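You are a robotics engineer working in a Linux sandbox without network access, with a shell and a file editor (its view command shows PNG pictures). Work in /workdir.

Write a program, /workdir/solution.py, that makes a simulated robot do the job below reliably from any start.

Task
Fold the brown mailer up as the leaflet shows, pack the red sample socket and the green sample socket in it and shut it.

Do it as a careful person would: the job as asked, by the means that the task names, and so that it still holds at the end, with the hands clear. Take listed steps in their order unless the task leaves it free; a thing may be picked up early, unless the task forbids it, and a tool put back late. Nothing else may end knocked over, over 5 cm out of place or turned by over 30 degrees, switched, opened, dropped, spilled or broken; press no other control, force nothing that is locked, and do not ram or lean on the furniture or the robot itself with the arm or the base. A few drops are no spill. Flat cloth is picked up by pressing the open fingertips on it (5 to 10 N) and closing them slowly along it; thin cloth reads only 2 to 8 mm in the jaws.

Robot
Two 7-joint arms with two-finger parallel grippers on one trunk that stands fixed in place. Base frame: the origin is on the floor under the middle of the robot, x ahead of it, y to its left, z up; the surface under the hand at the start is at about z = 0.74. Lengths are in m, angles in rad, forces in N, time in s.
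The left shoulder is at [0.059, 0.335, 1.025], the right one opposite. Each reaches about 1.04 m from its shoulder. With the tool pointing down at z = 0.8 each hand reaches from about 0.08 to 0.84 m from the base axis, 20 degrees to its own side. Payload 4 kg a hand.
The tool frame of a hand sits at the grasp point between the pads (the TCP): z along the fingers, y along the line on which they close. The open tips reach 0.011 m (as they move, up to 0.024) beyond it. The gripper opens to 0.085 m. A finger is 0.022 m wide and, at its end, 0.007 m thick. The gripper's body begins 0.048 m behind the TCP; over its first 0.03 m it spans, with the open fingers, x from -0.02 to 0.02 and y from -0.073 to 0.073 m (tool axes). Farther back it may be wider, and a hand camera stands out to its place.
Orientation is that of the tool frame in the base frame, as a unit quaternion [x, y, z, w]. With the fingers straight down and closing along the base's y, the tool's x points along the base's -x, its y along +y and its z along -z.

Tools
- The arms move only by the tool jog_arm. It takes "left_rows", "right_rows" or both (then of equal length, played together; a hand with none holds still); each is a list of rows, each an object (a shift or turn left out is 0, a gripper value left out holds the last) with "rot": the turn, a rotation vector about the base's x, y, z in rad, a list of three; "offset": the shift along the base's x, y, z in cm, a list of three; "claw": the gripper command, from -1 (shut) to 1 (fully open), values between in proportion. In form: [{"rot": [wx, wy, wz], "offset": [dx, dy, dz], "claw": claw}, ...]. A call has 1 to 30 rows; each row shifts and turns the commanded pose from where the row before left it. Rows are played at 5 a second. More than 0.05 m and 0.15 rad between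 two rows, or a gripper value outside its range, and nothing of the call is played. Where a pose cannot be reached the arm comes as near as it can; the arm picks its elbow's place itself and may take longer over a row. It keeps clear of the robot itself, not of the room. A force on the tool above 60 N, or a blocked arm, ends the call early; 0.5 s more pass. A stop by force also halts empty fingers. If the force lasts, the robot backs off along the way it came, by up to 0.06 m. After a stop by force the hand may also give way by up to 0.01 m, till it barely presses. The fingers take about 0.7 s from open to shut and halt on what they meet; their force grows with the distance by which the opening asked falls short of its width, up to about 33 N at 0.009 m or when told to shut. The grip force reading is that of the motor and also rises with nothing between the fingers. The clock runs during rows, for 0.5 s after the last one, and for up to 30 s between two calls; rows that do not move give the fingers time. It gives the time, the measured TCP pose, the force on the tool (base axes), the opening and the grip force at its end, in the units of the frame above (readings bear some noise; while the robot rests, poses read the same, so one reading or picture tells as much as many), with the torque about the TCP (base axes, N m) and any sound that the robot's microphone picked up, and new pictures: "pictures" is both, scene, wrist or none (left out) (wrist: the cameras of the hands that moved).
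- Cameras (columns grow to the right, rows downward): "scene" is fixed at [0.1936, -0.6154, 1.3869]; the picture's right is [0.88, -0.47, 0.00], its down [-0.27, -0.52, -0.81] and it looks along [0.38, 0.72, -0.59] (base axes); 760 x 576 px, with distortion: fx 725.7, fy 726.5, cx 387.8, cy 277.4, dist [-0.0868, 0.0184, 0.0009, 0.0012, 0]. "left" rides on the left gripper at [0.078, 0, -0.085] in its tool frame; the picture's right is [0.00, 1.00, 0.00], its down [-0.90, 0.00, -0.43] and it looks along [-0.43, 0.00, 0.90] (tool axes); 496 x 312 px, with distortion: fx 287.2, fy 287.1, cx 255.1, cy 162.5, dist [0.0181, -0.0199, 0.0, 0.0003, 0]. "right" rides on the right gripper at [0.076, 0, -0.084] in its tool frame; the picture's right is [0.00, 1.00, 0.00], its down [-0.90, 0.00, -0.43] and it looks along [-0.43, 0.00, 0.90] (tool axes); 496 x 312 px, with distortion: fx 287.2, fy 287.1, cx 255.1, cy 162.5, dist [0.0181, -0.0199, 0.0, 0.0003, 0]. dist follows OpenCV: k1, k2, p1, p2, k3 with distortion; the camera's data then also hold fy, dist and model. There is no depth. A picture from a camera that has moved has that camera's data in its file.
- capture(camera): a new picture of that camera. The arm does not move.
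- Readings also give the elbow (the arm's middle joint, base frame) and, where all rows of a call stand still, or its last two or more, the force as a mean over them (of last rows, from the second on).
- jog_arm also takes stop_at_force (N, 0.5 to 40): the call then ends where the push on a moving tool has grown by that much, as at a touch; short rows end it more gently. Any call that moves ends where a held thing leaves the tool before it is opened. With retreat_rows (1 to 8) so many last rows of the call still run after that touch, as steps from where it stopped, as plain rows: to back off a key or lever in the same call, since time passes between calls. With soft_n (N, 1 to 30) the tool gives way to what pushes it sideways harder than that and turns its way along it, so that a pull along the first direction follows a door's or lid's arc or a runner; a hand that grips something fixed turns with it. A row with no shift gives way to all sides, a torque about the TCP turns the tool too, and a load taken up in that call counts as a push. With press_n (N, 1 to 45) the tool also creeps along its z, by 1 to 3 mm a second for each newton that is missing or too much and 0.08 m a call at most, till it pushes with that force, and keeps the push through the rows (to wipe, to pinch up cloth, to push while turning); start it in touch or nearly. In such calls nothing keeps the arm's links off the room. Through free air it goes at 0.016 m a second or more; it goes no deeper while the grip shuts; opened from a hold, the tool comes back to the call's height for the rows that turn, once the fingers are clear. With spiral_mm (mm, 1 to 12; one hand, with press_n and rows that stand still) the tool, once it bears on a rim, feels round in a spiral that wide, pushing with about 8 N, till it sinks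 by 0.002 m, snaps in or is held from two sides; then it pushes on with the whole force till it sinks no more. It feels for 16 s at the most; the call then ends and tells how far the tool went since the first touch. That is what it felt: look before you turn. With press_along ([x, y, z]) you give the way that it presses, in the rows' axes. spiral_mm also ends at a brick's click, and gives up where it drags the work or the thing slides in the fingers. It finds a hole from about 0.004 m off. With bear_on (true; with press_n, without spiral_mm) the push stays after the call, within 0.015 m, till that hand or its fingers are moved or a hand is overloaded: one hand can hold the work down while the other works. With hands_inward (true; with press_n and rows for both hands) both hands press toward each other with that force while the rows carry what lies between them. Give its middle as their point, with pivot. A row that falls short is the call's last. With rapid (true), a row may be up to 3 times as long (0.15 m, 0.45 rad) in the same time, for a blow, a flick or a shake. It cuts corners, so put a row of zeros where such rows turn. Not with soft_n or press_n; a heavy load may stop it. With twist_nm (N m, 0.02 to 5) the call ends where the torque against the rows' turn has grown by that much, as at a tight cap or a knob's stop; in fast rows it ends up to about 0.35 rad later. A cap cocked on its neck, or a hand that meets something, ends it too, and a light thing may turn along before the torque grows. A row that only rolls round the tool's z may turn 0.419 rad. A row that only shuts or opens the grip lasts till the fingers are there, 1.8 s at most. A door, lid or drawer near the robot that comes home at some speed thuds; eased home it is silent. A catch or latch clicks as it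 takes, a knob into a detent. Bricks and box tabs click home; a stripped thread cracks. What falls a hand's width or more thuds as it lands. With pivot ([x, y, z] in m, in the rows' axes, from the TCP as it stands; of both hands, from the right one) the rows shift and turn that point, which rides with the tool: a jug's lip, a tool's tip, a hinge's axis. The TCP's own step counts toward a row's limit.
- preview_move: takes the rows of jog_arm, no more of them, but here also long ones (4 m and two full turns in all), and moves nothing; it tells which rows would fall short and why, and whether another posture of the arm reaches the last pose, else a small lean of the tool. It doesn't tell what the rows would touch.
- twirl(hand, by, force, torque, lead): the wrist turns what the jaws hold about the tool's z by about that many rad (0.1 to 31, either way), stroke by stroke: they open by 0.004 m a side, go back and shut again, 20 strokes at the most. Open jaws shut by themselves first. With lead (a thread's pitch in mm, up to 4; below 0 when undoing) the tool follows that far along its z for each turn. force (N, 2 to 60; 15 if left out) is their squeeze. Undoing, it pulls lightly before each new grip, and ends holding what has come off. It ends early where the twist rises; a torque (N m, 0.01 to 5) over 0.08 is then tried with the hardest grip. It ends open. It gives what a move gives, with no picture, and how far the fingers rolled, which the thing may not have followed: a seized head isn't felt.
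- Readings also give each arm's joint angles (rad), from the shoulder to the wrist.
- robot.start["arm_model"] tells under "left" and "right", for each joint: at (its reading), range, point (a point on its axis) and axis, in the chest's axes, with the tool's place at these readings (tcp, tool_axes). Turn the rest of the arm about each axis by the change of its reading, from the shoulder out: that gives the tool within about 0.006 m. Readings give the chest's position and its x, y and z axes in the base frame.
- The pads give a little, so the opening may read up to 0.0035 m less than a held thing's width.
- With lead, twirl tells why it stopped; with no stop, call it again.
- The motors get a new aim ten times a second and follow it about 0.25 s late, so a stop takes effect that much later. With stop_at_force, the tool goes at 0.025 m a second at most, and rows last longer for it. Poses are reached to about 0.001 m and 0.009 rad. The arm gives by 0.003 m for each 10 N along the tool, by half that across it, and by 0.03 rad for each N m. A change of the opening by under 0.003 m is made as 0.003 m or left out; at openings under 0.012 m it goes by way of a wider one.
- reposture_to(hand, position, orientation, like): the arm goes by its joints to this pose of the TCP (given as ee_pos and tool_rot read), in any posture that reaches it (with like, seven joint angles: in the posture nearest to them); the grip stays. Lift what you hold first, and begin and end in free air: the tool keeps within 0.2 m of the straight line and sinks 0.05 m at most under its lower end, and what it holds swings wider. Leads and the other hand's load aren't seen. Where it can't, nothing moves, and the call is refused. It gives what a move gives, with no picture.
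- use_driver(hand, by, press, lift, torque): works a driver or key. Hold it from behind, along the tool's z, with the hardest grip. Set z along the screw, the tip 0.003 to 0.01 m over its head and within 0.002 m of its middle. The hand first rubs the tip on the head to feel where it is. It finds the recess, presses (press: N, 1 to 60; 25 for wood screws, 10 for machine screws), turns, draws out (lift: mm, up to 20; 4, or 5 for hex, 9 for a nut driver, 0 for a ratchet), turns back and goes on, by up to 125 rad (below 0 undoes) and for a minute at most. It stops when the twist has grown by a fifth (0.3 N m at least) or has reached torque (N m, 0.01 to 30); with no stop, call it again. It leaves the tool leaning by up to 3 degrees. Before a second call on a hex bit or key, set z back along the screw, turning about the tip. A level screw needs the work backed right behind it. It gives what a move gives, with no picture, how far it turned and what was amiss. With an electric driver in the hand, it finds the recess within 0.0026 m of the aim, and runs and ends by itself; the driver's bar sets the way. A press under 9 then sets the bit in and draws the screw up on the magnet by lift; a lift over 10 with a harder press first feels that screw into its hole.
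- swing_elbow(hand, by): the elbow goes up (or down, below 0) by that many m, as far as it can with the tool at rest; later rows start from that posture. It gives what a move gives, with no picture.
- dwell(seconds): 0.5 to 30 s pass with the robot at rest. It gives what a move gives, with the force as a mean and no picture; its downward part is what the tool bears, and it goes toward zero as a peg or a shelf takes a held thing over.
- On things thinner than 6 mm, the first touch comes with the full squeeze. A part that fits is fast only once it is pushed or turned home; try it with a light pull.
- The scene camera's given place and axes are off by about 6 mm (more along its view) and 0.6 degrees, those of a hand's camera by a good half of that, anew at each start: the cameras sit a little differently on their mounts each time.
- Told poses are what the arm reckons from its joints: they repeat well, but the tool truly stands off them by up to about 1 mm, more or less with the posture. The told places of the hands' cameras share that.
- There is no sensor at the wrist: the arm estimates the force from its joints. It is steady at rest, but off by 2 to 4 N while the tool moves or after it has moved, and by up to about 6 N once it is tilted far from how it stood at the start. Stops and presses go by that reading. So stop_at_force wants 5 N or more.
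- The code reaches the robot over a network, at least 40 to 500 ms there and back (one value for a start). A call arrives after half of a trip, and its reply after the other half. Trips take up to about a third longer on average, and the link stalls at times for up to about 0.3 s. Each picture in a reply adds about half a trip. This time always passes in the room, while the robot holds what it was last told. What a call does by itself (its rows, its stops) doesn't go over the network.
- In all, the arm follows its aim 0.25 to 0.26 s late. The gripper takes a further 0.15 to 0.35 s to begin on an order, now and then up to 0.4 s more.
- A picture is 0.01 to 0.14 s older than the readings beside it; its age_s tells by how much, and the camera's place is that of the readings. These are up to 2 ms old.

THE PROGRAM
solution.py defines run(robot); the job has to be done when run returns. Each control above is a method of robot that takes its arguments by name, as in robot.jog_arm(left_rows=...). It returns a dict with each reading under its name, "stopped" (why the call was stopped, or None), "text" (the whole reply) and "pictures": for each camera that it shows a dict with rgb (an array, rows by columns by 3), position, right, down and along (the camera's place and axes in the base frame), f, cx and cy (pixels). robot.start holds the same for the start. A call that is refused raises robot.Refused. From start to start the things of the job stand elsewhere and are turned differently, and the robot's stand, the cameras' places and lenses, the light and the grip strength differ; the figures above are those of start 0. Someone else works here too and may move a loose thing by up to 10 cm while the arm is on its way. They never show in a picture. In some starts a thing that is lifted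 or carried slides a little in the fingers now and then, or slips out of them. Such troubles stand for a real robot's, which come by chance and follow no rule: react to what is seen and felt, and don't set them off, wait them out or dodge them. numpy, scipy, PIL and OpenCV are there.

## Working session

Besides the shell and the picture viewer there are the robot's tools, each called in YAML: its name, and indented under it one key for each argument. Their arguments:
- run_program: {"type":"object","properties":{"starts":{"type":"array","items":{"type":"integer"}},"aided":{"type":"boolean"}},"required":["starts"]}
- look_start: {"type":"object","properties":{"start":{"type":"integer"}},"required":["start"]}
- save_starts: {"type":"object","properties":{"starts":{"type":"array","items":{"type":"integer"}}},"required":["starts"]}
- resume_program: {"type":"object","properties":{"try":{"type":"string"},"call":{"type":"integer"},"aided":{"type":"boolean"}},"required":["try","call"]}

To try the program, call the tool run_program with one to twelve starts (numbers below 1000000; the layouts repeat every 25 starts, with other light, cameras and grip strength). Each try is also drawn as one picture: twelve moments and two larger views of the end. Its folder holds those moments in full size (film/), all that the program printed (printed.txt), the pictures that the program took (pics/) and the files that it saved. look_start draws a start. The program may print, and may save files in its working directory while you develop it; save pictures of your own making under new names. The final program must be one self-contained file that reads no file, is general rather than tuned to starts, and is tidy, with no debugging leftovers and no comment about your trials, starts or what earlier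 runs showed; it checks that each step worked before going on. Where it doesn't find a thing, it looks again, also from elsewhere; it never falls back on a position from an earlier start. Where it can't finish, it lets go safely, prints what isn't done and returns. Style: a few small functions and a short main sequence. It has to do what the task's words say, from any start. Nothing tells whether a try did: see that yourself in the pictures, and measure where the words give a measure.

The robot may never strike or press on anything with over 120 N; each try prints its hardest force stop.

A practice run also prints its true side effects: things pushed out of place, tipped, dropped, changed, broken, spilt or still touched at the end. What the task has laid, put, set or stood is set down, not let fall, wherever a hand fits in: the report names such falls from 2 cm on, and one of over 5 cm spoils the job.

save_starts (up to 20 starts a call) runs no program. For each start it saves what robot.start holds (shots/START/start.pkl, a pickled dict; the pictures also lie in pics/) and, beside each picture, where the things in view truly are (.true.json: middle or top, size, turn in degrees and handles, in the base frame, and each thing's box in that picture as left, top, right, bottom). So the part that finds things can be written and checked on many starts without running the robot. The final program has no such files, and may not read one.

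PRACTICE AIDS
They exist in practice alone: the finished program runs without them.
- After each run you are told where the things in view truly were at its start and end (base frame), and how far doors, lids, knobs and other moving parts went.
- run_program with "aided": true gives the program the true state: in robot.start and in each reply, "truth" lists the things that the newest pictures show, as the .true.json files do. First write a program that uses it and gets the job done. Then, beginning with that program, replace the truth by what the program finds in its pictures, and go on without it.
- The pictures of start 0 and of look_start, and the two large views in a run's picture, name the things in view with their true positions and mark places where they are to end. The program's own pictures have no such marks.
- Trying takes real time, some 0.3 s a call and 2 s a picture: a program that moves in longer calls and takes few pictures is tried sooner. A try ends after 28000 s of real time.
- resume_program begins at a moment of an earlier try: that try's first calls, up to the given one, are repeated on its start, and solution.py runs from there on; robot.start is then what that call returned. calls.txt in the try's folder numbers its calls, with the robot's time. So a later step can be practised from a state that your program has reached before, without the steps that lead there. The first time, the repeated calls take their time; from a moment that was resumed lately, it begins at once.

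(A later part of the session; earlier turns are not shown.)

```bash
cd /workdir && cat dev/steps.py
```

```text
# ---------------------------------------------------------------- folding


HALF_X, HALF_Y = 54.0, 93.3


class Crease:
    """A panel that points along `flat` from a point on its crease and folds toward `toward`."""

    def __init__(self, point, flat, toward):
        self.point, self.flat, self.toward = np.array(point, float), flat, toward

    def along(self, angle):
        return self.flat * cos(angle) + self.toward * sin(angle)

    def face(self, angle, reach, turn, lean_x, lean_y, step=14):
        """The fingertips against the panel's outside."""
        normal = self.along(angle - 90)
        return against(self.point + reach * self.along(angle) + 1.5 * normal, normal, turn, lean_x, lean_y, 0, step)

    def edge(self, angle, reach, squeeze, turn, under=2.0, lean_y=0, step=14):
        """The fingers' side against the panel's cut edge, their tips by `under` below it."""
        corner = self.point + reach * self.along(angle) - squeeze * self.along(angle / 2) - under * Z
        return against(corner, self.flat, turn, 0, lean_y, step=step)


def between(angle, table):
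    """Reads the rows {angle: values} of a table at any angle."""
    return [np.interp(angle, list(table), column) for column in zip(*table.values())]


def hold(hands, side, x, y, turn, lean_x, lean_y, gap=0, force=30):
    """Sets the fingertips on the flat card and presses on it."""
    x, y, z = against(np.array([x, y, 3.0]), Z, turn, lean_x, lean_y, gap)[:3]
    hands.move({side: [at(turn=turn, lean_x=lean_x, lean_y=lean_y, gap=gap), at(x, y, z + 120), at(z=z + 8),
                       at(z=z - 0.45 * force, step=8)]})
    hands.bear_down(side, force)


LIFT_OFF = [at(z=18, step=10), at(z=120)]


def above(waypoint):
    return [at(None, None, None, *waypoint[3:7]), at(*waypoint[:2], 150), at(z=waypoint[2] + 10)]


def pry_up(hands, side, crease, reach, angle, turn, squeeze):
    """Drags a flat panel up by its cut edge and lets it spring back to a slant."""
    hands.move({side: [at(z=-6, step=6), at(*crease.edge(0, reach, squeeze, turn)[:2], -6, step=5)]})
    hands.move({side: [crease.edge(a, reach, squeeze, turn, step=step)
                       for a, step in ((3, 2), (8, 4), (angle / 2, 7), (angle, 9))]})
    hands.move({side: [crease.edge(angle * 0.6, reach, -3, turn), crease.edge(angle * 0.25, reach, -10, turn),
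                       crease.edge(0, reach, -10, turn, under=0)]})


def nudge(hands, side, by):
    """Drags the flat mailer straight away from the robot."""
    hold(hands, side, 0, 0, 0, 0, 0, OPEN, 15)
    hands.origin[0] += by + 3
    hands.move({side: [at(0, 0, step=8)]})
    hands.move({side: LIFT_OFF})


def fold_front_wall(hands, side, harder):
    wall = Crease((-HALF_X, 25, 1.5), -X, Z)
    drag = {12: (2, 13, 0), 16: (7, 15, 0), 30: (6, 20, 5), 50: (3, 20, 10), 85: (1, 14, 10)}

    def edge(angle):
        squeeze, under, lean_y = between(angle, drag)
        return wall.edge(angle, 69, squeeze, -180, under, lean_y, step=8)

    hold(hands, -side, 20, 25, 0, 22, 22, force=37)
    hands.move({side: above(wall.edge(0, 74, 0, -180))})
    pry_up(hands, side, wall, 69, 42, -180, 13 + harder)
    hands.move({side: [edge(a) for a in (12, 16, 23, 30, 40, 50, 65, 85)]})
    hands.move({side: [wall.face(a, 57, -180, 0, 10) for a in (100, 115, 128, 141)]})
    hands.wait(5)
    hands.move({side: [wall.face(a, 57, -180, 0, 10) for a in (115, 90)] + [at(-90, z=65), at(z=120)]})
    hands.move({-side: LIFT_OFF})


def raise_back_wall(hands, side, harder):
    """Drags the back wall and the lid up by the root of a wing."""
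    wall = Crease((HALF_X, 106, 1.5), X, Z)
    drag = {0: (6, 3, 0), 8: (6, 8, 0), 25: (4, 9, 15), 45: (2, 11, 28), 65: (0, 16, 30), 95: (0, 20, 30)}

    def edge(angle, slack=0):
        squeeze, under, lean_y = between(angle, drag)
        return wall.edge(angle, 160, squeeze - slack, -160, under, lean_y)

    hands.move({side: above(wall.edge(0, 169, 0, -160))})
    hold(hands, -side, -10, -10, -180, -10, 0, OPEN, 35)
    pry_up(hands, side, wall, 160, 30, -160, 10 + harder)
    hands.move({side: [edge(a) for a in (0, 3, 8, 16, 25, 35, 45, 55, 70, 83, 95)]})
    hands.wait(2)
    hands.move({side: [edge(70), edge(55), edge(40, 10), at(y=180, z=230)]})
    hands.move({-side: LIFT_OFF})


def crease_back_wall(hands, side):
    """Folds the slanting back wall far over the floor, so that it springs back to upright."""
    wall = Crease((HALF_X, 10, 1.5), X, Z)
    hands.move({side: [at(250, 130, 230, -160, 0, 10, 0), at(y=10)]})
    hold(hands, -side, 0, 200, -170, 0, 14)
    hands.move({side: [wall.edge(a, 236, 0, -160, 20, 10) for a in (42, 55, 70, 90)]
                + [wall.face(a, 218, -160, 0, 10, step=25) for a in np.linspace(105, 149, 4)]})
    hands.wait(5)
    hands.move({side: [wall.face(a, 218, -160, 0, 10, step=25) for a in (130, 110, 92, 72)] + [at(130, 200, 240)]})
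    hands.move({-side: LIFT_OFF})


def hold_floor(hands, side):
    """Presses on the floor between the raised walls, which the hand's sides keep from falling inward."""
    hold(hands, side, -3, 46, 90, 0, 11)


def fold_ears(hands, side):
    back, front = Crease((58, 90, 0), Y, -X), Crease((-55, 90, 0), Y, X)
    rear = {0: (45, -8, 42), 55: (44, -10, 42), 100: (16, -10, 38), 145: (14, -16, 35)}
    fore = {0: (38, 5, 10), 55: (38, 5, 30), 100: (14, 6, 38), 145: (11, 10, 38)}

    def push(ear, angle, table):
        height, lean_x, lean_y = between(angle, table)
        return ear.face(angle, 41, -180, lean_x, lean_y) + np.r_[0, 0, height, np.zeros(5)]

    hands.move({side: [at(-5, 210, 200, -180, 0, 20, 0), at(84, 185, 150, -180, 3, 42)]})
    hold_floor(hands, -side)
    hands.move({side: [at(z=85), at(84, 134, 46), at(48, 134, 45, lean_x=-8, step=10)]})
    hands.move({side: [push(back, a, rear) for a in np.linspace(45, 146, 8)]})
    hands.wait(5)
    hands.move({side: [push(back, a, rear) for a in (120, 95, 70)] + [at(y=165, z=40)]})
    hands.move({side: [at(-85, 165, 40, lean_x=5, lean_y=10), at(-85, 124, 38)]})
    hands.move({side: [push(front, a, fore) for a in np.linspace(0, 146, 10)]})
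    hands.wait(5)
    hands.move({side: [push(front, a, fore) for a in (120, 95, 70)] + [at(y=150, z=40), at(-5, 210, 150)]})
    hands.move({-side: LIFT_OFF})


def finger(which, y, z, lean_y, gap, step=12, x=-10):
    """The waypoint that puts the gripping edge of the outer (1) or inner (-1) fingertip at y, z across a side wall."""
    return at(x, y - which * gap / 2 * cos(lean_y), z + which * gap / 2 * sin(lean_y), -180, 0, lean_y, gap, step)


def raise_side_wall(hands, side, harder):
    """Drags the side flap up by its cut edge, first its end alone, and lets it spring back to a slant."""
    def edge(hinge, angle, squeeze, under, lean_y=6, step=14):
        reach = 236.5 - hinge - squeeze
        y, z = hinge + reach * cos(angle) - under * sin(lean_y), 1.5 + reach * sin(angle) - under * cos(lean_y)
        return finger(1, y, z, lean_y, OPEN, step, -3)

    hands.move({side: above(edge(168, 0, -9, 0))})
    hold_floor(hands, -side)
    hands.move({side: [edge(168, 0, -9, 6.5, step=6), edge(168, 0, 5 + harder, 6.5, step=5)]})
    hands.move({side: [edge(168, a, 6 + harder, 2, step=step) for a, step in ((6, 2), (20, 4), (42, 6))]})
    hands.move({side: [edge(168, 25, -4, 2), edge(168, 10, -10, 2), edge(168, 0, -10, 0)]})
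    hands.move({side: [edge(HALF_Y, 0, 4, 1, 6, 5)]})
    hands.move({side: [edge(HALF_Y, 10, 5, 14, 10, 5), edge(HALF_Y, 22, 4, 20, 22, 8), edge(HALF_Y, 35, 3, 22, 35)]
                + [edge(HALF_Y, a, 2, 22, 40) for a in (50, 65, 80)]})
    hands.wait(2)
    hands.move({side: [edge(HALF_Y, 65, 0, 22, 40), edge(HALF_Y, 50, 0, 22, 40), edge(HALF_Y, 35, -15, 10, 35), at(y=200, z=165)]})
    hands.move({-side: LIFT_OFF})


def roll_side_wall(hands, side, angles):
    """One finger rolls the inner wall over while the other keeps the outer wall upright."""
    outer, top, inner = np.cumsum([angles[name, side] for name in ("outer", "top", "inner")])
    y, z = [69, 7, 67] @ np.array([(cos(a), sin(a)) for a in (outer, top, inner)]) + [HALF_Y, 0]
    if inner > 120:
        hands.move({side: [finger(1, 200, 130, 40, 70, 40), finger(1, 200, 30, 40, 70, 30), finger(1, 135, 42, 40, 70, 10),
                           finger(1, 100, 48, 40, 64, 8), finger(1, 97, 44, 30, 58, 8)]})
    else:
        hands.move({side: [finger(-1, y + 25, 165, 25, 10, 40), finger(-1, y + 25, z - 20, 25, 10, 30),
                           finger(-1, y - 10, z - 15, 30, 15, 20), finger(-1, min(y - 10, 150), 105, 40, 40, 20), finger(-1, 95, 112, 40, 64, 20)]})
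        hands.move({side: [finger(-1, 68, 106, 40, 64, 8), finger(-1, 49, 89, 40, 64, 8), finger(1, 97, 44, 30, 58, 8)]})
    hands.wait(2)


def square_walls(hands, side):
    """Pulls the front and back walls upright by the tops of their ears."""
    hands.move({side: LIFT_OFF + [at(0, 92, 100, 90, 0, 0, OPEN), at(z=76), at(z=63, step=5)]})
    hands.move({side: [at(z=62, gap=76), at(z=61, gap=68), at(z=60, gap=60), at()]})


def latch_side_wall(hands, side):
    """Pinches the inner wall down over the ears, then presses on the wall's top to drive its tabs into their slots."""
    hands.move({side: [finger(1, *row, 8) for row in ((97, 44, 30, 58), (97, 40, 28, 44), (97, 35, 19, 37), (97, 24, 7, 34), (97, 17, 0, 33))]})
    hands.move({side: [finger(1, *row, 8) for row in ((96, 18, 0, 26), (96, 20, 0, 19), (95, 21, 0, 13), (93, 20, 0, 3))] + [at(), at()]})
    hands.grip(side, max(28, hands.opening(side) + 12))
    hands.move({side: [at(z=45, step=10), at(z=100), at(-3, 89)]})
    hands.grip(side, 0)
    hands.move({side: [at(z=80)]})
    for x, depth in ((-3, 61), (-20, 57), (16, 57)):
        if hands.heard.count("click") < 2:
            hands.move({side: [at(x), at(z=depth, step=4)]})
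            hands.wait(1.5)
            hands.move({side: [at(z=80, step=10)]})
    hands.move({side: [at(z=120)]})


def lock_first_side(hands, side, angles):
    hold_floor(hands, -side)
    roll_side_wall(hands, side, angles)
    hands.move({side: [finger(1, 100, 48, 40, 64, 8)]})
    square_walls(hands, -side)
    latch_side_wall(hands, side)
    hands.move({-side: [at(z=68, step=5)]})
    hands.grip(-side, OPEN)
    hands.move({-side: [at(z=120)]})


def lock_second_side(hands, side, angles):
    hands.move({-side: [at(turn=-180, gap=30), at(-5, 90, 110), at(z=22)]})
    hands.grip(-side, 0)
    roll_side_wall(hands, side, angles)
    latch_side_wall(hands, side)
    hands.grip(-side, 30)
    hands.move({-side: [at(z=120)]})


# ---------------------------------------------------------------- shutting

LID = Crease((HALF_X, 0, 70.5), Z, -X)


def hold_front(hands, side):
    hands.move({side: [at(-64, 170, 150, 90, 0, 0, 0), at(z=95), at(y=10), at(-58, z=80, gap=28), at(-54, z=36, step=20)]})
    if not 1 < hands.grip(side, 0) < 6:
        raise Failed("the front wall is not in the fingers")
    hands.move({side: [at(z=33)]})


def let_front_go(hands, side):
    hands.move({side: [at(z=36)]})
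    hands.grip(side, 28)
    hands.move({side: [at(-58, z=80), at(-64, z=100), at(y=170, gap=0)]})


def best_place(hands, sockets):
    """The nearest place for the half-folded mailer where both arms can lean beside it and no socket is in the way."""
    start = np.array([hands.origin[0], hands.yaw])

    def blocked(x, yaw):
        offsets = np.abs(spin(-yaw).apply(np.array(sockets) - [x, *hands.origin[1:]]))[:, :2]
        return np.linalg.norm(np.maximum(offsets - [55, 240], 0), axis=1).min() < 52

    def cost(place):
        wrists = [(side, [place[0], *hands.origin[1:]] + spin(place[1]).apply([x, side * y, 285]))
                  for side in NAME for x, y in ((0, 370), (-63, 252))]
        cramped = sum(max(0, 300 - np.linalg.norm(wrist - SHOULDER * [1, side, 1])) for side, wrist in wrists)
        return cramped + 2 * max(0, abs(place[1] - hands.origin[1] / 15) - 8) + np.abs(place - start) @ [0.05, 0.2]

    places = [start + (x, yaw) for x in range(0, 141, 10) for yaw in range(-36, 37, 3)]
    places = [place for place in places if not any(blocked(*start + (place - start) * part) for part in (0.5, 0.75, 1))]
    x, yaw = min([start] + places, key=lambda place: cost(place) + 10 * np.any(place != start))
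    return x, hands.origin[1], yaw


def slide_box(hands, side, x, y, yaw):
    """Takes the mailer by its front wall and slides it to another place."""
    hold_front(hands, side)
    hands.move({side: [at(z=36)]})
    hands.origin[:2], hands.yaw = (x, y), yaw
    hands.move({side: [at(-54, 10, 36, 90, 0, 0, step=10)]})
    let_front_go(hands, side)


def fold_flap(hands, side):
    """Takes the tuck flap by its side and rolls it over, not too far: its spring is what keeps the lid shut."""
    flap = Crease((55.5, 0, 175.5), Z, -X)

    def grip(angle, y, gap, step=12):
        x, _, z = flap.point + 29 * flap.along(angle)
        return at(x, y, z, -90 - angle, 0, 90, gap, step)

    hold_front(hands, -side)
    hands.move({side: [grip(0, 160, 34, 40), grip(0, 52, 34, 25)]})
    hands.grip(side, 0)
    hands.move({side: [grip(a, 52, 0) for a in np.linspace(0, 96, 13)]})
    hands.move({side: [grip(a, 52, 0) for a in np.linspace(96, 48, 7)]})
    hands.grip(side, 30)
    hands.move({side: [at(y=170)]})
    let_front_go(hands, -side)


def fold_wing(hands, side):
    """Sweeps a wing round and pinches it against the lid, so that it springs back to a right angle."""
    def tip(x, y, gap, step=14):
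        return at(x + gap / 2, y, 128, -90, 0, 68, gap, step)

    hold_front(hands, -side)
    hands.move({side: [at(50, 190, 180, -90, 0, 68, 70), tip(75, 170, 70, 40), tip(75, 122, 70, 30)]})
    hands.move({side: [tip(60, 120, 70), tip(40, 110, 70), tip(24, 92, 70), tip(20, 74, 70), tip(20, 60, 60), tip(26, 48, 40)]})
    hands.move({side: [tip(40, 46, 18), tip(46, 46, 10)]})
    hands.wait(1)
    hands.move({side: [tip(30, 46, 40), tip(15, 60, 60), tip(10, 100, 70), at(y=170)]})
    let_front_go(hands, -side)


def lid_fork(angle, bend, reach, lean, gap=None):
    """One fingertip on the flap and one on the lid, with the lid and the flap bent so far."""
    flap = Crease(LID.point + 105 * LID.along(angle), Z, -X)
    front = flap.point + reach * flap.along(angle + bend) + 1.5 * flap.along(angle + bend - 90)
    across, normal = X * cos(lean) - Z * sin(lean), LID.along(angle - 90)
    gap = gap or (1.5 + (LID.point - front) @ normal) / (across @ normal)
    x, _, z = front + across * gap / 2
    return at(x, 10, z, -90, lean, 0, gap, 12)


def shut_lid(hands, side):
    """Bends the flap in with one finger while the other brings the lid down."""
    hands.move({side: [at(55, 170, 240, -90, 0, 0, 70)],
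                -side: [at(-5, 190, 200, 90, 0, 28, 70), at(y=110, z=100), at(y=95, z=82), at(z=58, step=7)]})
    hands.move({side: [at(y=10)] + [lid_fork(*row) for row in ((0, 46, 50, 0, 70), (0, 68, 50, 0, 70), (0, 90, 50, 0, 64), (3, 116, 49, 0))]})
    hands.move({side: [lid_fork(*row) for row in ((20, 116, 48, 0), (35, 117, 47, -5), (48, 117, 46, -10), (54, 117, 44, -15), (61, 116, 40, -15))]})
    hands.move({side: [lid_fork(68, 113, 32, -15)]})
    hands.move({side: [at(-40, z=86, lean_x=-3, gap=OPEN, step=6)]})
    hands.move({side: [at(-46, z=74, step=5), at(-48, z=62, step=4)]})
    hands.wait(5)
    hands.move({side: [at(z=80, step=6), at(z=140)]})
    hands.move({-side: [at(z=85, step=10), at(y=170, z=150)]})
```

```bash
cd /workdir && cat dev/eyes.py
```

```text
# ---------------------------------------------------------------- seeing

TABLE = 740.0


def prism(outline, low, high):
    """Points all along the two rims of an upright prism."""
    corners = np.array(outline, float)
    rim = np.vstack([np.linspace(a, b, int(np.linalg.norm(b - a) / 6) + 1, endpoint=False)
                     for a, b in zip(corners, np.roll(corners, -1, axis=0))])
    return np.vstack([np.c_[rim, np.full(len(rim), z)] for z in (low, high)])


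def rectangle(x0, x1, y0, y1):
    return [(x0, y0), (x1, y0), (x1, y1), (x0, y1)]


def mailer_panels():
    """For each panel of the flat mailer: its parent, a point on its crease, the crease's axis and its outline."""
    tuck = [(228, 77.5), (270, 77.5), (284, 71.6), (290, 57.5)]
    ear = [(57.5, 90), (120.5, 90), (119, 114), (105, 139.5), (57.5, 139.5)]
    wing = [(126, 82), (127, 91), (137, 114), (152, 132), (170, 142), (200, 142), (221, 82)]
    panels = {"front": ("floor", (-54, 0), Y, rectangle(-123, -54, -90, 90)),
              "back": ("floor", (54, 0), -Y, rectangle(54, 123, -90, 90)),
              "lid": ("back", (123, 0), -Y, rectangle(123, 228, -82, 82)),
              "flap": ("lid", (228, 0), -Y, tuck + [(x, -y) for x, y in tuck[::-1]])}
    for side in NAME:
        for name, parent, crease, outline in (
                ("front ear", "front", 90, [(-x, y) for x, y in ear]), ("back ear", "back", 90, ear),
                ("wing", "lid", 82, wing), ("outer", "floor", 93.3, rectangle(-55, 55, 93.3, 162.3)),
                ("top", ("outer", side), 162.3, rectangle(-51, 51, 162.3, 169.1)),
                ("inner", ("top", side), 169.1, rectangle(-49, 49, 169.1, 237.3))):
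            panels[name, side] = (parent, (0, side * crease), side * X, [(x, side * y) for x, y in outline])
    return panels


class Mailer:
    """The mailer's shape. Its values are x, y and yaw, then the angle of each crease."""

    panels = mailer_panels()
    points = {name: prism(panel[3], 0, 3) for name, panel in panels.items()}
    floor = prism(rectangle(-54, 54, -93.3, 93.3), 0, 3)
    index = {name: 3 + i for i, name in enumerate(panels)}

    def solids(self, values):
        frames = {"floor": (spin(values[2]).as_matrix(), np.array([*values[:2], TABLE]))}
        solids = [self.floor @ frames["floor"][0].T + frames["floor"][1]]
        for (name, (parent, crease, axis, _)), angle in zip(self.panels.items(), values[3:]):
            turn, shift = frames[parent]
            folded = turn @ cv2.Rodrigues(axis * np.radians(angle))[0]
            frames[name] = folded, shift + (turn - folded) @ [*crease, 1.5]
            solids.append(self.points[name] @ folded.T + frames[name][1])
        return solids


class Socket:
    """The coloured parts of a socket: flange, lid and hinge. Its values are x, y and yaw."""

    parts = [prism([(x * a, y * b) for x, y, pair in ((1, 1, 1), (-1, 1, -1), (-1, -1, 1), (1, -1, -1))
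                    for a, b in ((24, 21), (21, 24))[::pair]], 39.5, 45),
             prism([(1.5 + 21 * cos(a), 21 * sin(a)) for a in range(0, 360, 20)], 45, 53.5),
             prism(rectangle(15, 26.5, -10.5, 10.5), 45, 53)]

    def solids(self, values):
        return [spin(values[2]).apply(part) + [*values[:2], TABLE] for part in self.parts]


class View:
    """A picture from a hand's camera, free of distortion, with the fingers left out."""

    def __init__(self, side, picture, tcp, tool, gap):
        self.side = side
        self.position = np.array(picture["position"]) * 1000
        self.axes = np.array([picture["right"], picture["down"], picture["along"]])
        self.lens = np.array([[picture["f"], 0, picture["cx"]], [0, picture["fy"], picture["cy"]], [0, 0, 1]])
        rgb = cv2.undistort(np.ascontiguousarray(picture["rgb"]), self.lens, np.array(picture["dist"], float))
        red, green, blue = np.log(cv2.GaussianBlur(rgb.astype(np.float32), (0, 0), 0.7) + 2).transpose(2, 0, 1)
        self.warmth = red - blue
        self.tints = {"red": red - green - 0.8 * np.abs(green - blue), "green": np.minimum(green - red, green - blue + 0.3)}
        tip = finger_length(gap)
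        fingers = [tcp + tool.apply(np.vstack([prism(rectangle(-15, 15, gap / 2 - 5, gap / 2 + 15), tip - 40, tip + 4),
                                               prism(rectangle(-20, 20, gap / 2 - 5, 70), -50, -45)]) * [1, way, 1])
                   for way in (1, -1)]
        self.clear = np.pad(self.draw(fingers, np.zeros(6))[3:-3, 3:-3] == 0, 3)
        hue = cv2.GaussianBlur(red - green - 0.35 * self.warmth, (0, 0), 1.2)
        gaudy = (np.abs(hue - np.median(hue[self.clear])) > 0.1).astype(np.uint8)
        self.plain = self.clear & (cv2.dilate(gaudy, np.ones((3, 3))) == 0)

    def project(self, points, mount):
        """mount is how far the camera sits off its told place (mm) and axes (degrees)."""
        local = ((points - self.position) @ self.axes.T - mount[:3]) @ cv2.Rodrigues(np.radians(mount[3:]))[0]
        return local[:, :2] / np.maximum(local[:, 2:], 10) * self.lens.diagonal()[:2] + self.lens[:2, 2]

    def on_level(self, column, row, z, mount):
        """The point at this height that a pixel shows, and its depth."""
        ray = cv2.Rodrigues(np.radians(mount[3:]))[0] @ np.linalg.solve(self.lens, [column, row, 1]) @ self.axes
        eye = self.position + mount[:3] @ self.axes
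        depth = (z - eye[2]) / ray[2]
        return eye + depth * ray, depth

    def draw(self, solids, mount, scale=1):
        """The silhouette of convex solids."""
        mask = np.zeros([round(size * scale) for size in self.warmth.shape], np.uint8)
        pixels = (((self.project(np.vstack(solids), mount) + 0.5) * scale - 0.5) * 8).astype(np.int32)
        for outline in np.split(pixels, np.cumsum([len(solid) for solid in solids])[:-1]):
            cv2.fillConvexPoly(mask, cv2.convexHull(outline), 1, shift=3)
        return mask


def sample(image, points):
    points = points.astype(np.float32).reshape(len(points), -1, 2)
    return cv2.remap(image.astype(np.float32), points[..., 0], points[..., 1], cv2.INTER_LINEAR)


class Fit:
    """Matches a shape's silhouette to where some views show its colour.

    colour(view, mask) gives an image from 0 (not that colour) to 1 and the pixels that count."""

    def __init__(self, shape, views, colour, mounts):
        self.shape, self.views, self.colour, self.mounts = shape, views, colour, mounts

    def masks(self, values, scale=1):
        solids = self.shape.solids(values)
        return [view.draw(solids, self.mounts[view.side], scale) for view in self.views]

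    def best(self, candidates, near=None, scale=0.25):
        """The candidate whose silhouettes correlate best with the colour; near stays unless one is clearly better."""
        targets = []
        for view, mask in zip(self.views, self.masks(near) if near is not None else [None] * len(self.views)):
            tone, valid = (cv2.resize(np.float32(image), None, fx=scale, fy=scale, interpolation=cv2.INTER_AREA)
                           for image in self.colour(view, mask))
            targets.append((valid > 0.5, tone[valid > 0.5] - tone[valid > 0.5].mean()))

        def score(values):
            shown = [(mask[valid], tone) for mask, (valid, tone) in zip(self.masks(values, scale), targets)]
            spread = sum(mask.sum() * (1 - mask.mean()) for mask, _ in shown)
            return sum(tone @ mask for mask, tone in shown) / np.sqrt(spread + 1)

        best = max(candidates, key=score)
        return near if near is not None and score(best) < 1.002 * score(near) else best

    def edges(self, view, solids, reach):
        """The points that lie on the silhouette, their normals, and by how many pixels the colour reaches beyond them."""
        mount = self.mounts[view.side]
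        mask = cv2.morphologyEx(view.draw(solids, mount, 2), cv2.MORPH_CLOSE, np.ones((5, 5)))
        mask = cv2.resize(np.float32(mask), view.warmth.shape[::-1], interpolation=cv2.INTER_AREA)
        tone, valid = self.colour(view, mask > 0.5)
        soft = cv2.GaussianBlur(mask, (0, 0), 1.5)
        pixels = view.project(np.vstack(solids), mount)
        normals = -np.hstack([sample(slope, pixels) for slope in np.gradient(soft)[::-1]])
        steep = np.linalg.norm(normals, axis=1)
        chosen = np.flatnonzero((steep > 0.15) & (sample(soft, pixels)[:, 0] < 0.72) & (sample(valid, pixels)[:, 0] > 0.9))
        normals = normals[chosen] / steep[chosen, None]
        across = pixels[chosen, None] + np.arange(-reach, reach + 1)[:, None] * normals[:, None]
        return chosen, normals, sample((tone - mask) * valid, across).sum(axis=1) if len(chosen) else np.zeros(0)

    def refine(self, values, spread, calibrate=False, reaches=(20, 20, 14, 14, 9, 9, 6, 6, 4, 4, 4)):
        """Gauss-Newton on the edges. spread tells how far each value may be off; calibrate also fits the cameras' mounts."""
        free = np.flatnonzero(spread)
        spread = np.r_[spread[free], 0.5, np.tile(np.repeat([3.0, 0.4], 3), 2) * (1 if calibrate else 1e-6)]
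        values, change = np.array(values, float), np.zeros(len(spread))
        for reach in reaches:
            solids = self.shape.solids(values)
            points = np.vstack(solids)
            nudged = [np.vstack(self.shape.solids(values + 0.01 * unit)) for unit in np.eye(len(values))[free]]
            matrix, vector = np.diag(spread ** -2), -change * spread ** -2
            for view in self.views:
                chosen, normals, offsets = self.edges(view, solids, reach)
                mount = self.mounts[view.side]
                here = view.project(points[chosen], mount)
                moved = [view.project(other[chosen], mount) for other in nudged] + [here + 0.01 * normals]
                moved += [view.project(points[chosen], mount + 0.01 * unit) if side == view.side else here
                          for side in NAME for unit in np.eye(6)]
                slopes = ((np.array(moved) - here) * normals).sum(axis=2) / 0.01
                offsets = offsets - change[len(free)]
                weights = 1 / (1 + (offsets * 5 / reach) ** 2) / (reach / 3) ** 2
                matrix += slopes * weights @ slopes.T
                vector += slopes @ (weights * offsets)
            step = np.linalg.solve(matrix, vector)
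            change += step
            values[free] += step[:len(free)]
            for side, part in zip(NAME, step[-12:].reshape(2, 6)):
                self.mounts[side] = self.mounts[side] + part
        return values

    def misfit(self, values):
        """The share of the silhouette that the colour contradicts, slivers aside."""
        wrong, area = 0, 1
        for view, mask in zip(self.views, self.masks(values)):
            tone, valid = self.colour(view, mask)
            differs = np.where(mask, ~binary_fill_holes(tone > 0.5), tone > 0.5) & valid
            wrong += cv2.morphologyEx(differs & cv2.dilate(mask, np.ones((25, 25))), cv2.MORPH_OPEN, np.ones((4, 4))).sum()
            area += (mask & valid).sum()
        return wrong / area if area > 300 else 1.0


def card(view, mask):
    """Card is warmer in colour than the table. The two levels are read inside and around the silhouette, if there is one."""
    low, high = np.percentile(view.warmth[view.plain], [20, 95])
    if mask is not None:
        inside = (cv2.erode(np.uint8(mask), np.ones((7, 7))) > 0) & view.plain
        around = (cv2.dilate(np.uint8(mask), np.ones((41, 41))) > cv2.dilate(np.uint8(mask), np.ones((7, 7)))) & view.plain
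        if min(inside.sum(), around.sum()) > 300:
            low = np.median(view.warmth[around])
            high = max(np.percentile(view.warmth[inside], 35), low + 0.2)
    return np.clip((view.warmth - (low + high) / 2) / (high - low) * 1.4 + 0.5, 0, 1), view.plain


def varied(values, name, angles):
    """The mailer's values with one crease at each of these angles."""
    return [np.where(np.arange(len(values)) == Mailer.index[name], angle, values) for angle in angles]


def search(fit, values, reach_x, reach_y):
    """The best place on a grid around these values."""
    return fit.best([values + np.r_[x, y, yaw, np.zeros(len(values) - 3)] for yaw in range(-45, 46, 15)
                     for x in np.linspace(-reach_x, reach_x, reach_x // 14) for y in np.linspace(-reach_y, reach_y, reach_y // 14)])


def follow(fit, values, expected):
    """Fits the mailer after a step that should have brought some creases to the expected angles."""
    values, spread = values.copy(), np.r_[30, 30, 15, np.full(len(values) - 3, 3.0)]
    for name, angle in expected.items():
        values[Mailer.index[name]], spread[Mailer.index[name]] = angle, 12
    best = fit.refine(values, spread)
    for names, afar in ((expected, False), (Mailer.panels, False), (Mailer.panels, True), (Mailer.panels, False)):
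        misfit = fit.misfit(best)
        if misfit < (0.002 if names is expected else 0.01):
            break
        trial = search(fit, values, 126, 126) if afar else best
        for name in names:
            trial = fit.best(varied(trial, name, range(0, 91, 10)), trial, 0.5)
        trial = fit.refine(trial, spread * (1 if names is expected else 3))
        if fit.misfit(trial) < misfit - 0.002:
            best = trial
    return best


def tint(colour):
    """Tells where a view shows a socket's red or green."""
    def tone(view, mask=None):
        level = view.tints[colour] - np.percentile(view.tints[colour][view.clear], 65)
        return np.clip((level - {"red": 0.33, "green": 0.25}[colour]) * 4 + 0.5, 0, 1), view.clear
    return tone


def spot(views, mounts, colour):
    """Where the largest full, round patch of this colour and of a socket's size lies, or None."""
    found = []
    for view in views:
        tone, valid = tint(colour)(view)
        depth = cv2.distanceTransform(np.uint8(binary_fill_holes(tone > 0.5) & valid), cv2.DIST_L2, 5)
        for row, column in np.argwhere((depth == cv2.dilate(depth, np.ones((31, 31)))) & (depth > 6)):
            point, distance = view.on_level(column, row, TABLE + 48, mounts[view.side])
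            radius = depth[row, column] * distance / view.lens[0, 0]
            disc = cv2.circle(np.zeros(tone.shape, np.uint8), (int(column), int(row)), int(depth[row, column]), 1, -1)
            if 15 < radius < 32 and distance < 700 and tone[disc > 0].mean() > 0.85:
                found.append((radius, *point))
    return np.array(max(found)[1:]) if found else None


class Eyes:
    """Keeps track of the mailer and finds the sockets, with the hands' cameras."""

    def __init__(self, hands):
        self.hands = hands
        self.mounts = {}
        self.views = []
        self.angles = dict.fromkeys(Mailer.panels, 0.0)

    def view(self, side):
        picture = self.hands.robot.capture(camera=NAME[side])["pictures"][NAME[side]]
        return View(side, picture, *self.hands.measured(side), self.hands.opening(side))

    def look(self, x, y, lean_y, turns):
        """Takes a picture with each hand from high above this place."""
        tips = {side: self.hands.tip(side) for side in NAME}
        self.hands.move({side: [at(y=max(tip[1], 150), z=max(tip[2], 130)), at(x, y, 250, turns[side], 0, lean_y, OPEN), at()]
                         for side, tip in tips.items()})
        return [self.view(side) for side in NAME]

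    def survey(self):
        """Looks at the mailer from the front and from the back."""
        turns = {side: (10, -165) if self.hands.tip(side)[3] > -75 else (-165, 10) for side in NAME}
        self.views = [view for i in range(2) for view in self.look(-10, 150, 20, {side: turns[side][i] for side in NAME})]
        return Fit(Mailer(), self.views, card, self.mounts)

    def adopt(self, values):
        self.hands.origin[:2], self.hands.yaw = values[:2], values[2]
        self.angles = dict(zip(Mailer.panels, values[3:]))

    def find_mailer(self):
        """Finds the flat mailer and uses its outline to tell how the cameras sit on their mounts."""
        flat = np.zeros(len(Mailer.panels))
        spread = np.r_[50, 50, 20, flat]
        for place in ((410, 50), (450, -100), (450, 200), (560, 50)):
            self.mounts = {side: np.zeros(6) for side in NAME}
            self.adopt(np.r_[place, 0, flat])
            fit = self.survey()
            values = fit.refine(search(fit, np.r_[place, 0, flat], 154, 210), spread)
            if fit.misfit(values) < 0.15:
                self.adopt(values)
                fit.views = fit.views + self.survey().views
                values = fit.refine(fit.refine(values, spread), spread, True, (9, 6, 6, 4, 4, 4, 3, 3))
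                if fit.misfit(values) < 0.02:
                    return self.adopt(values)
        raise Failed("the flat mailer is not to be seen")

    def check(self, expected):
        """Finds the mailer anew; tells whether these creases have about the angles expected of them."""
        values = np.r_[self.hands.origin[:2], self.hands.yaw, list(self.angles.values())]
        self.adopt(follow(self.survey(), values, expected))
        return all(self.angles[name] > 0.8 * angle for name, angle in expected.items())

    def find_socket(self, colour):
        """Where a socket stands, from the last survey or else from new pictures around the mailer."""
        point = spot(self.views, self.mounts, colour)
        for x, y, lean_y, turn in ((100, 230, 0, -165), (60, 260, 0, 10), (-60, 300, -10, -165), (180, 150, 20, -165)):
            if point is None:
                self.views = self.views + self.look(x, y, lean_y, dict.fromkeys(NAME, turn))
                point = spot(self.views, self.mounts, colour)
        if point is None:
            raise Failed(f"the {colour} socket is not to be seen")
        return point

    def sight(self, side, colour):
        """The x, y and yaw of a socket below a hand, or None."""
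        fit, spread = Fit(Socket(), [self.view(side)], tint(colour), self.mounts), np.r_[10, 10, 20]
        point = spot(fit.views, self.mounts, colour)
        if point is None:
            return None
        values = fit.best([np.r_[point[:2], yaw] for yaw in range(0, 360, 15)], scale=0.5)
        values = fit.refine(values, spread, reaches=(14, 9, 6, 6))
        return fit.best([fit.refine(values + [0, 0, yaw], spread, reaches=(6, 4, 4)) for yaw in range(0, 360, 90)], scale=1)

    def still_there(self, side, colour, socket):
        return Fit(Socket(), [self.view(side)], tint(colour), self.mounts).misfit(socket) < 0.25
```

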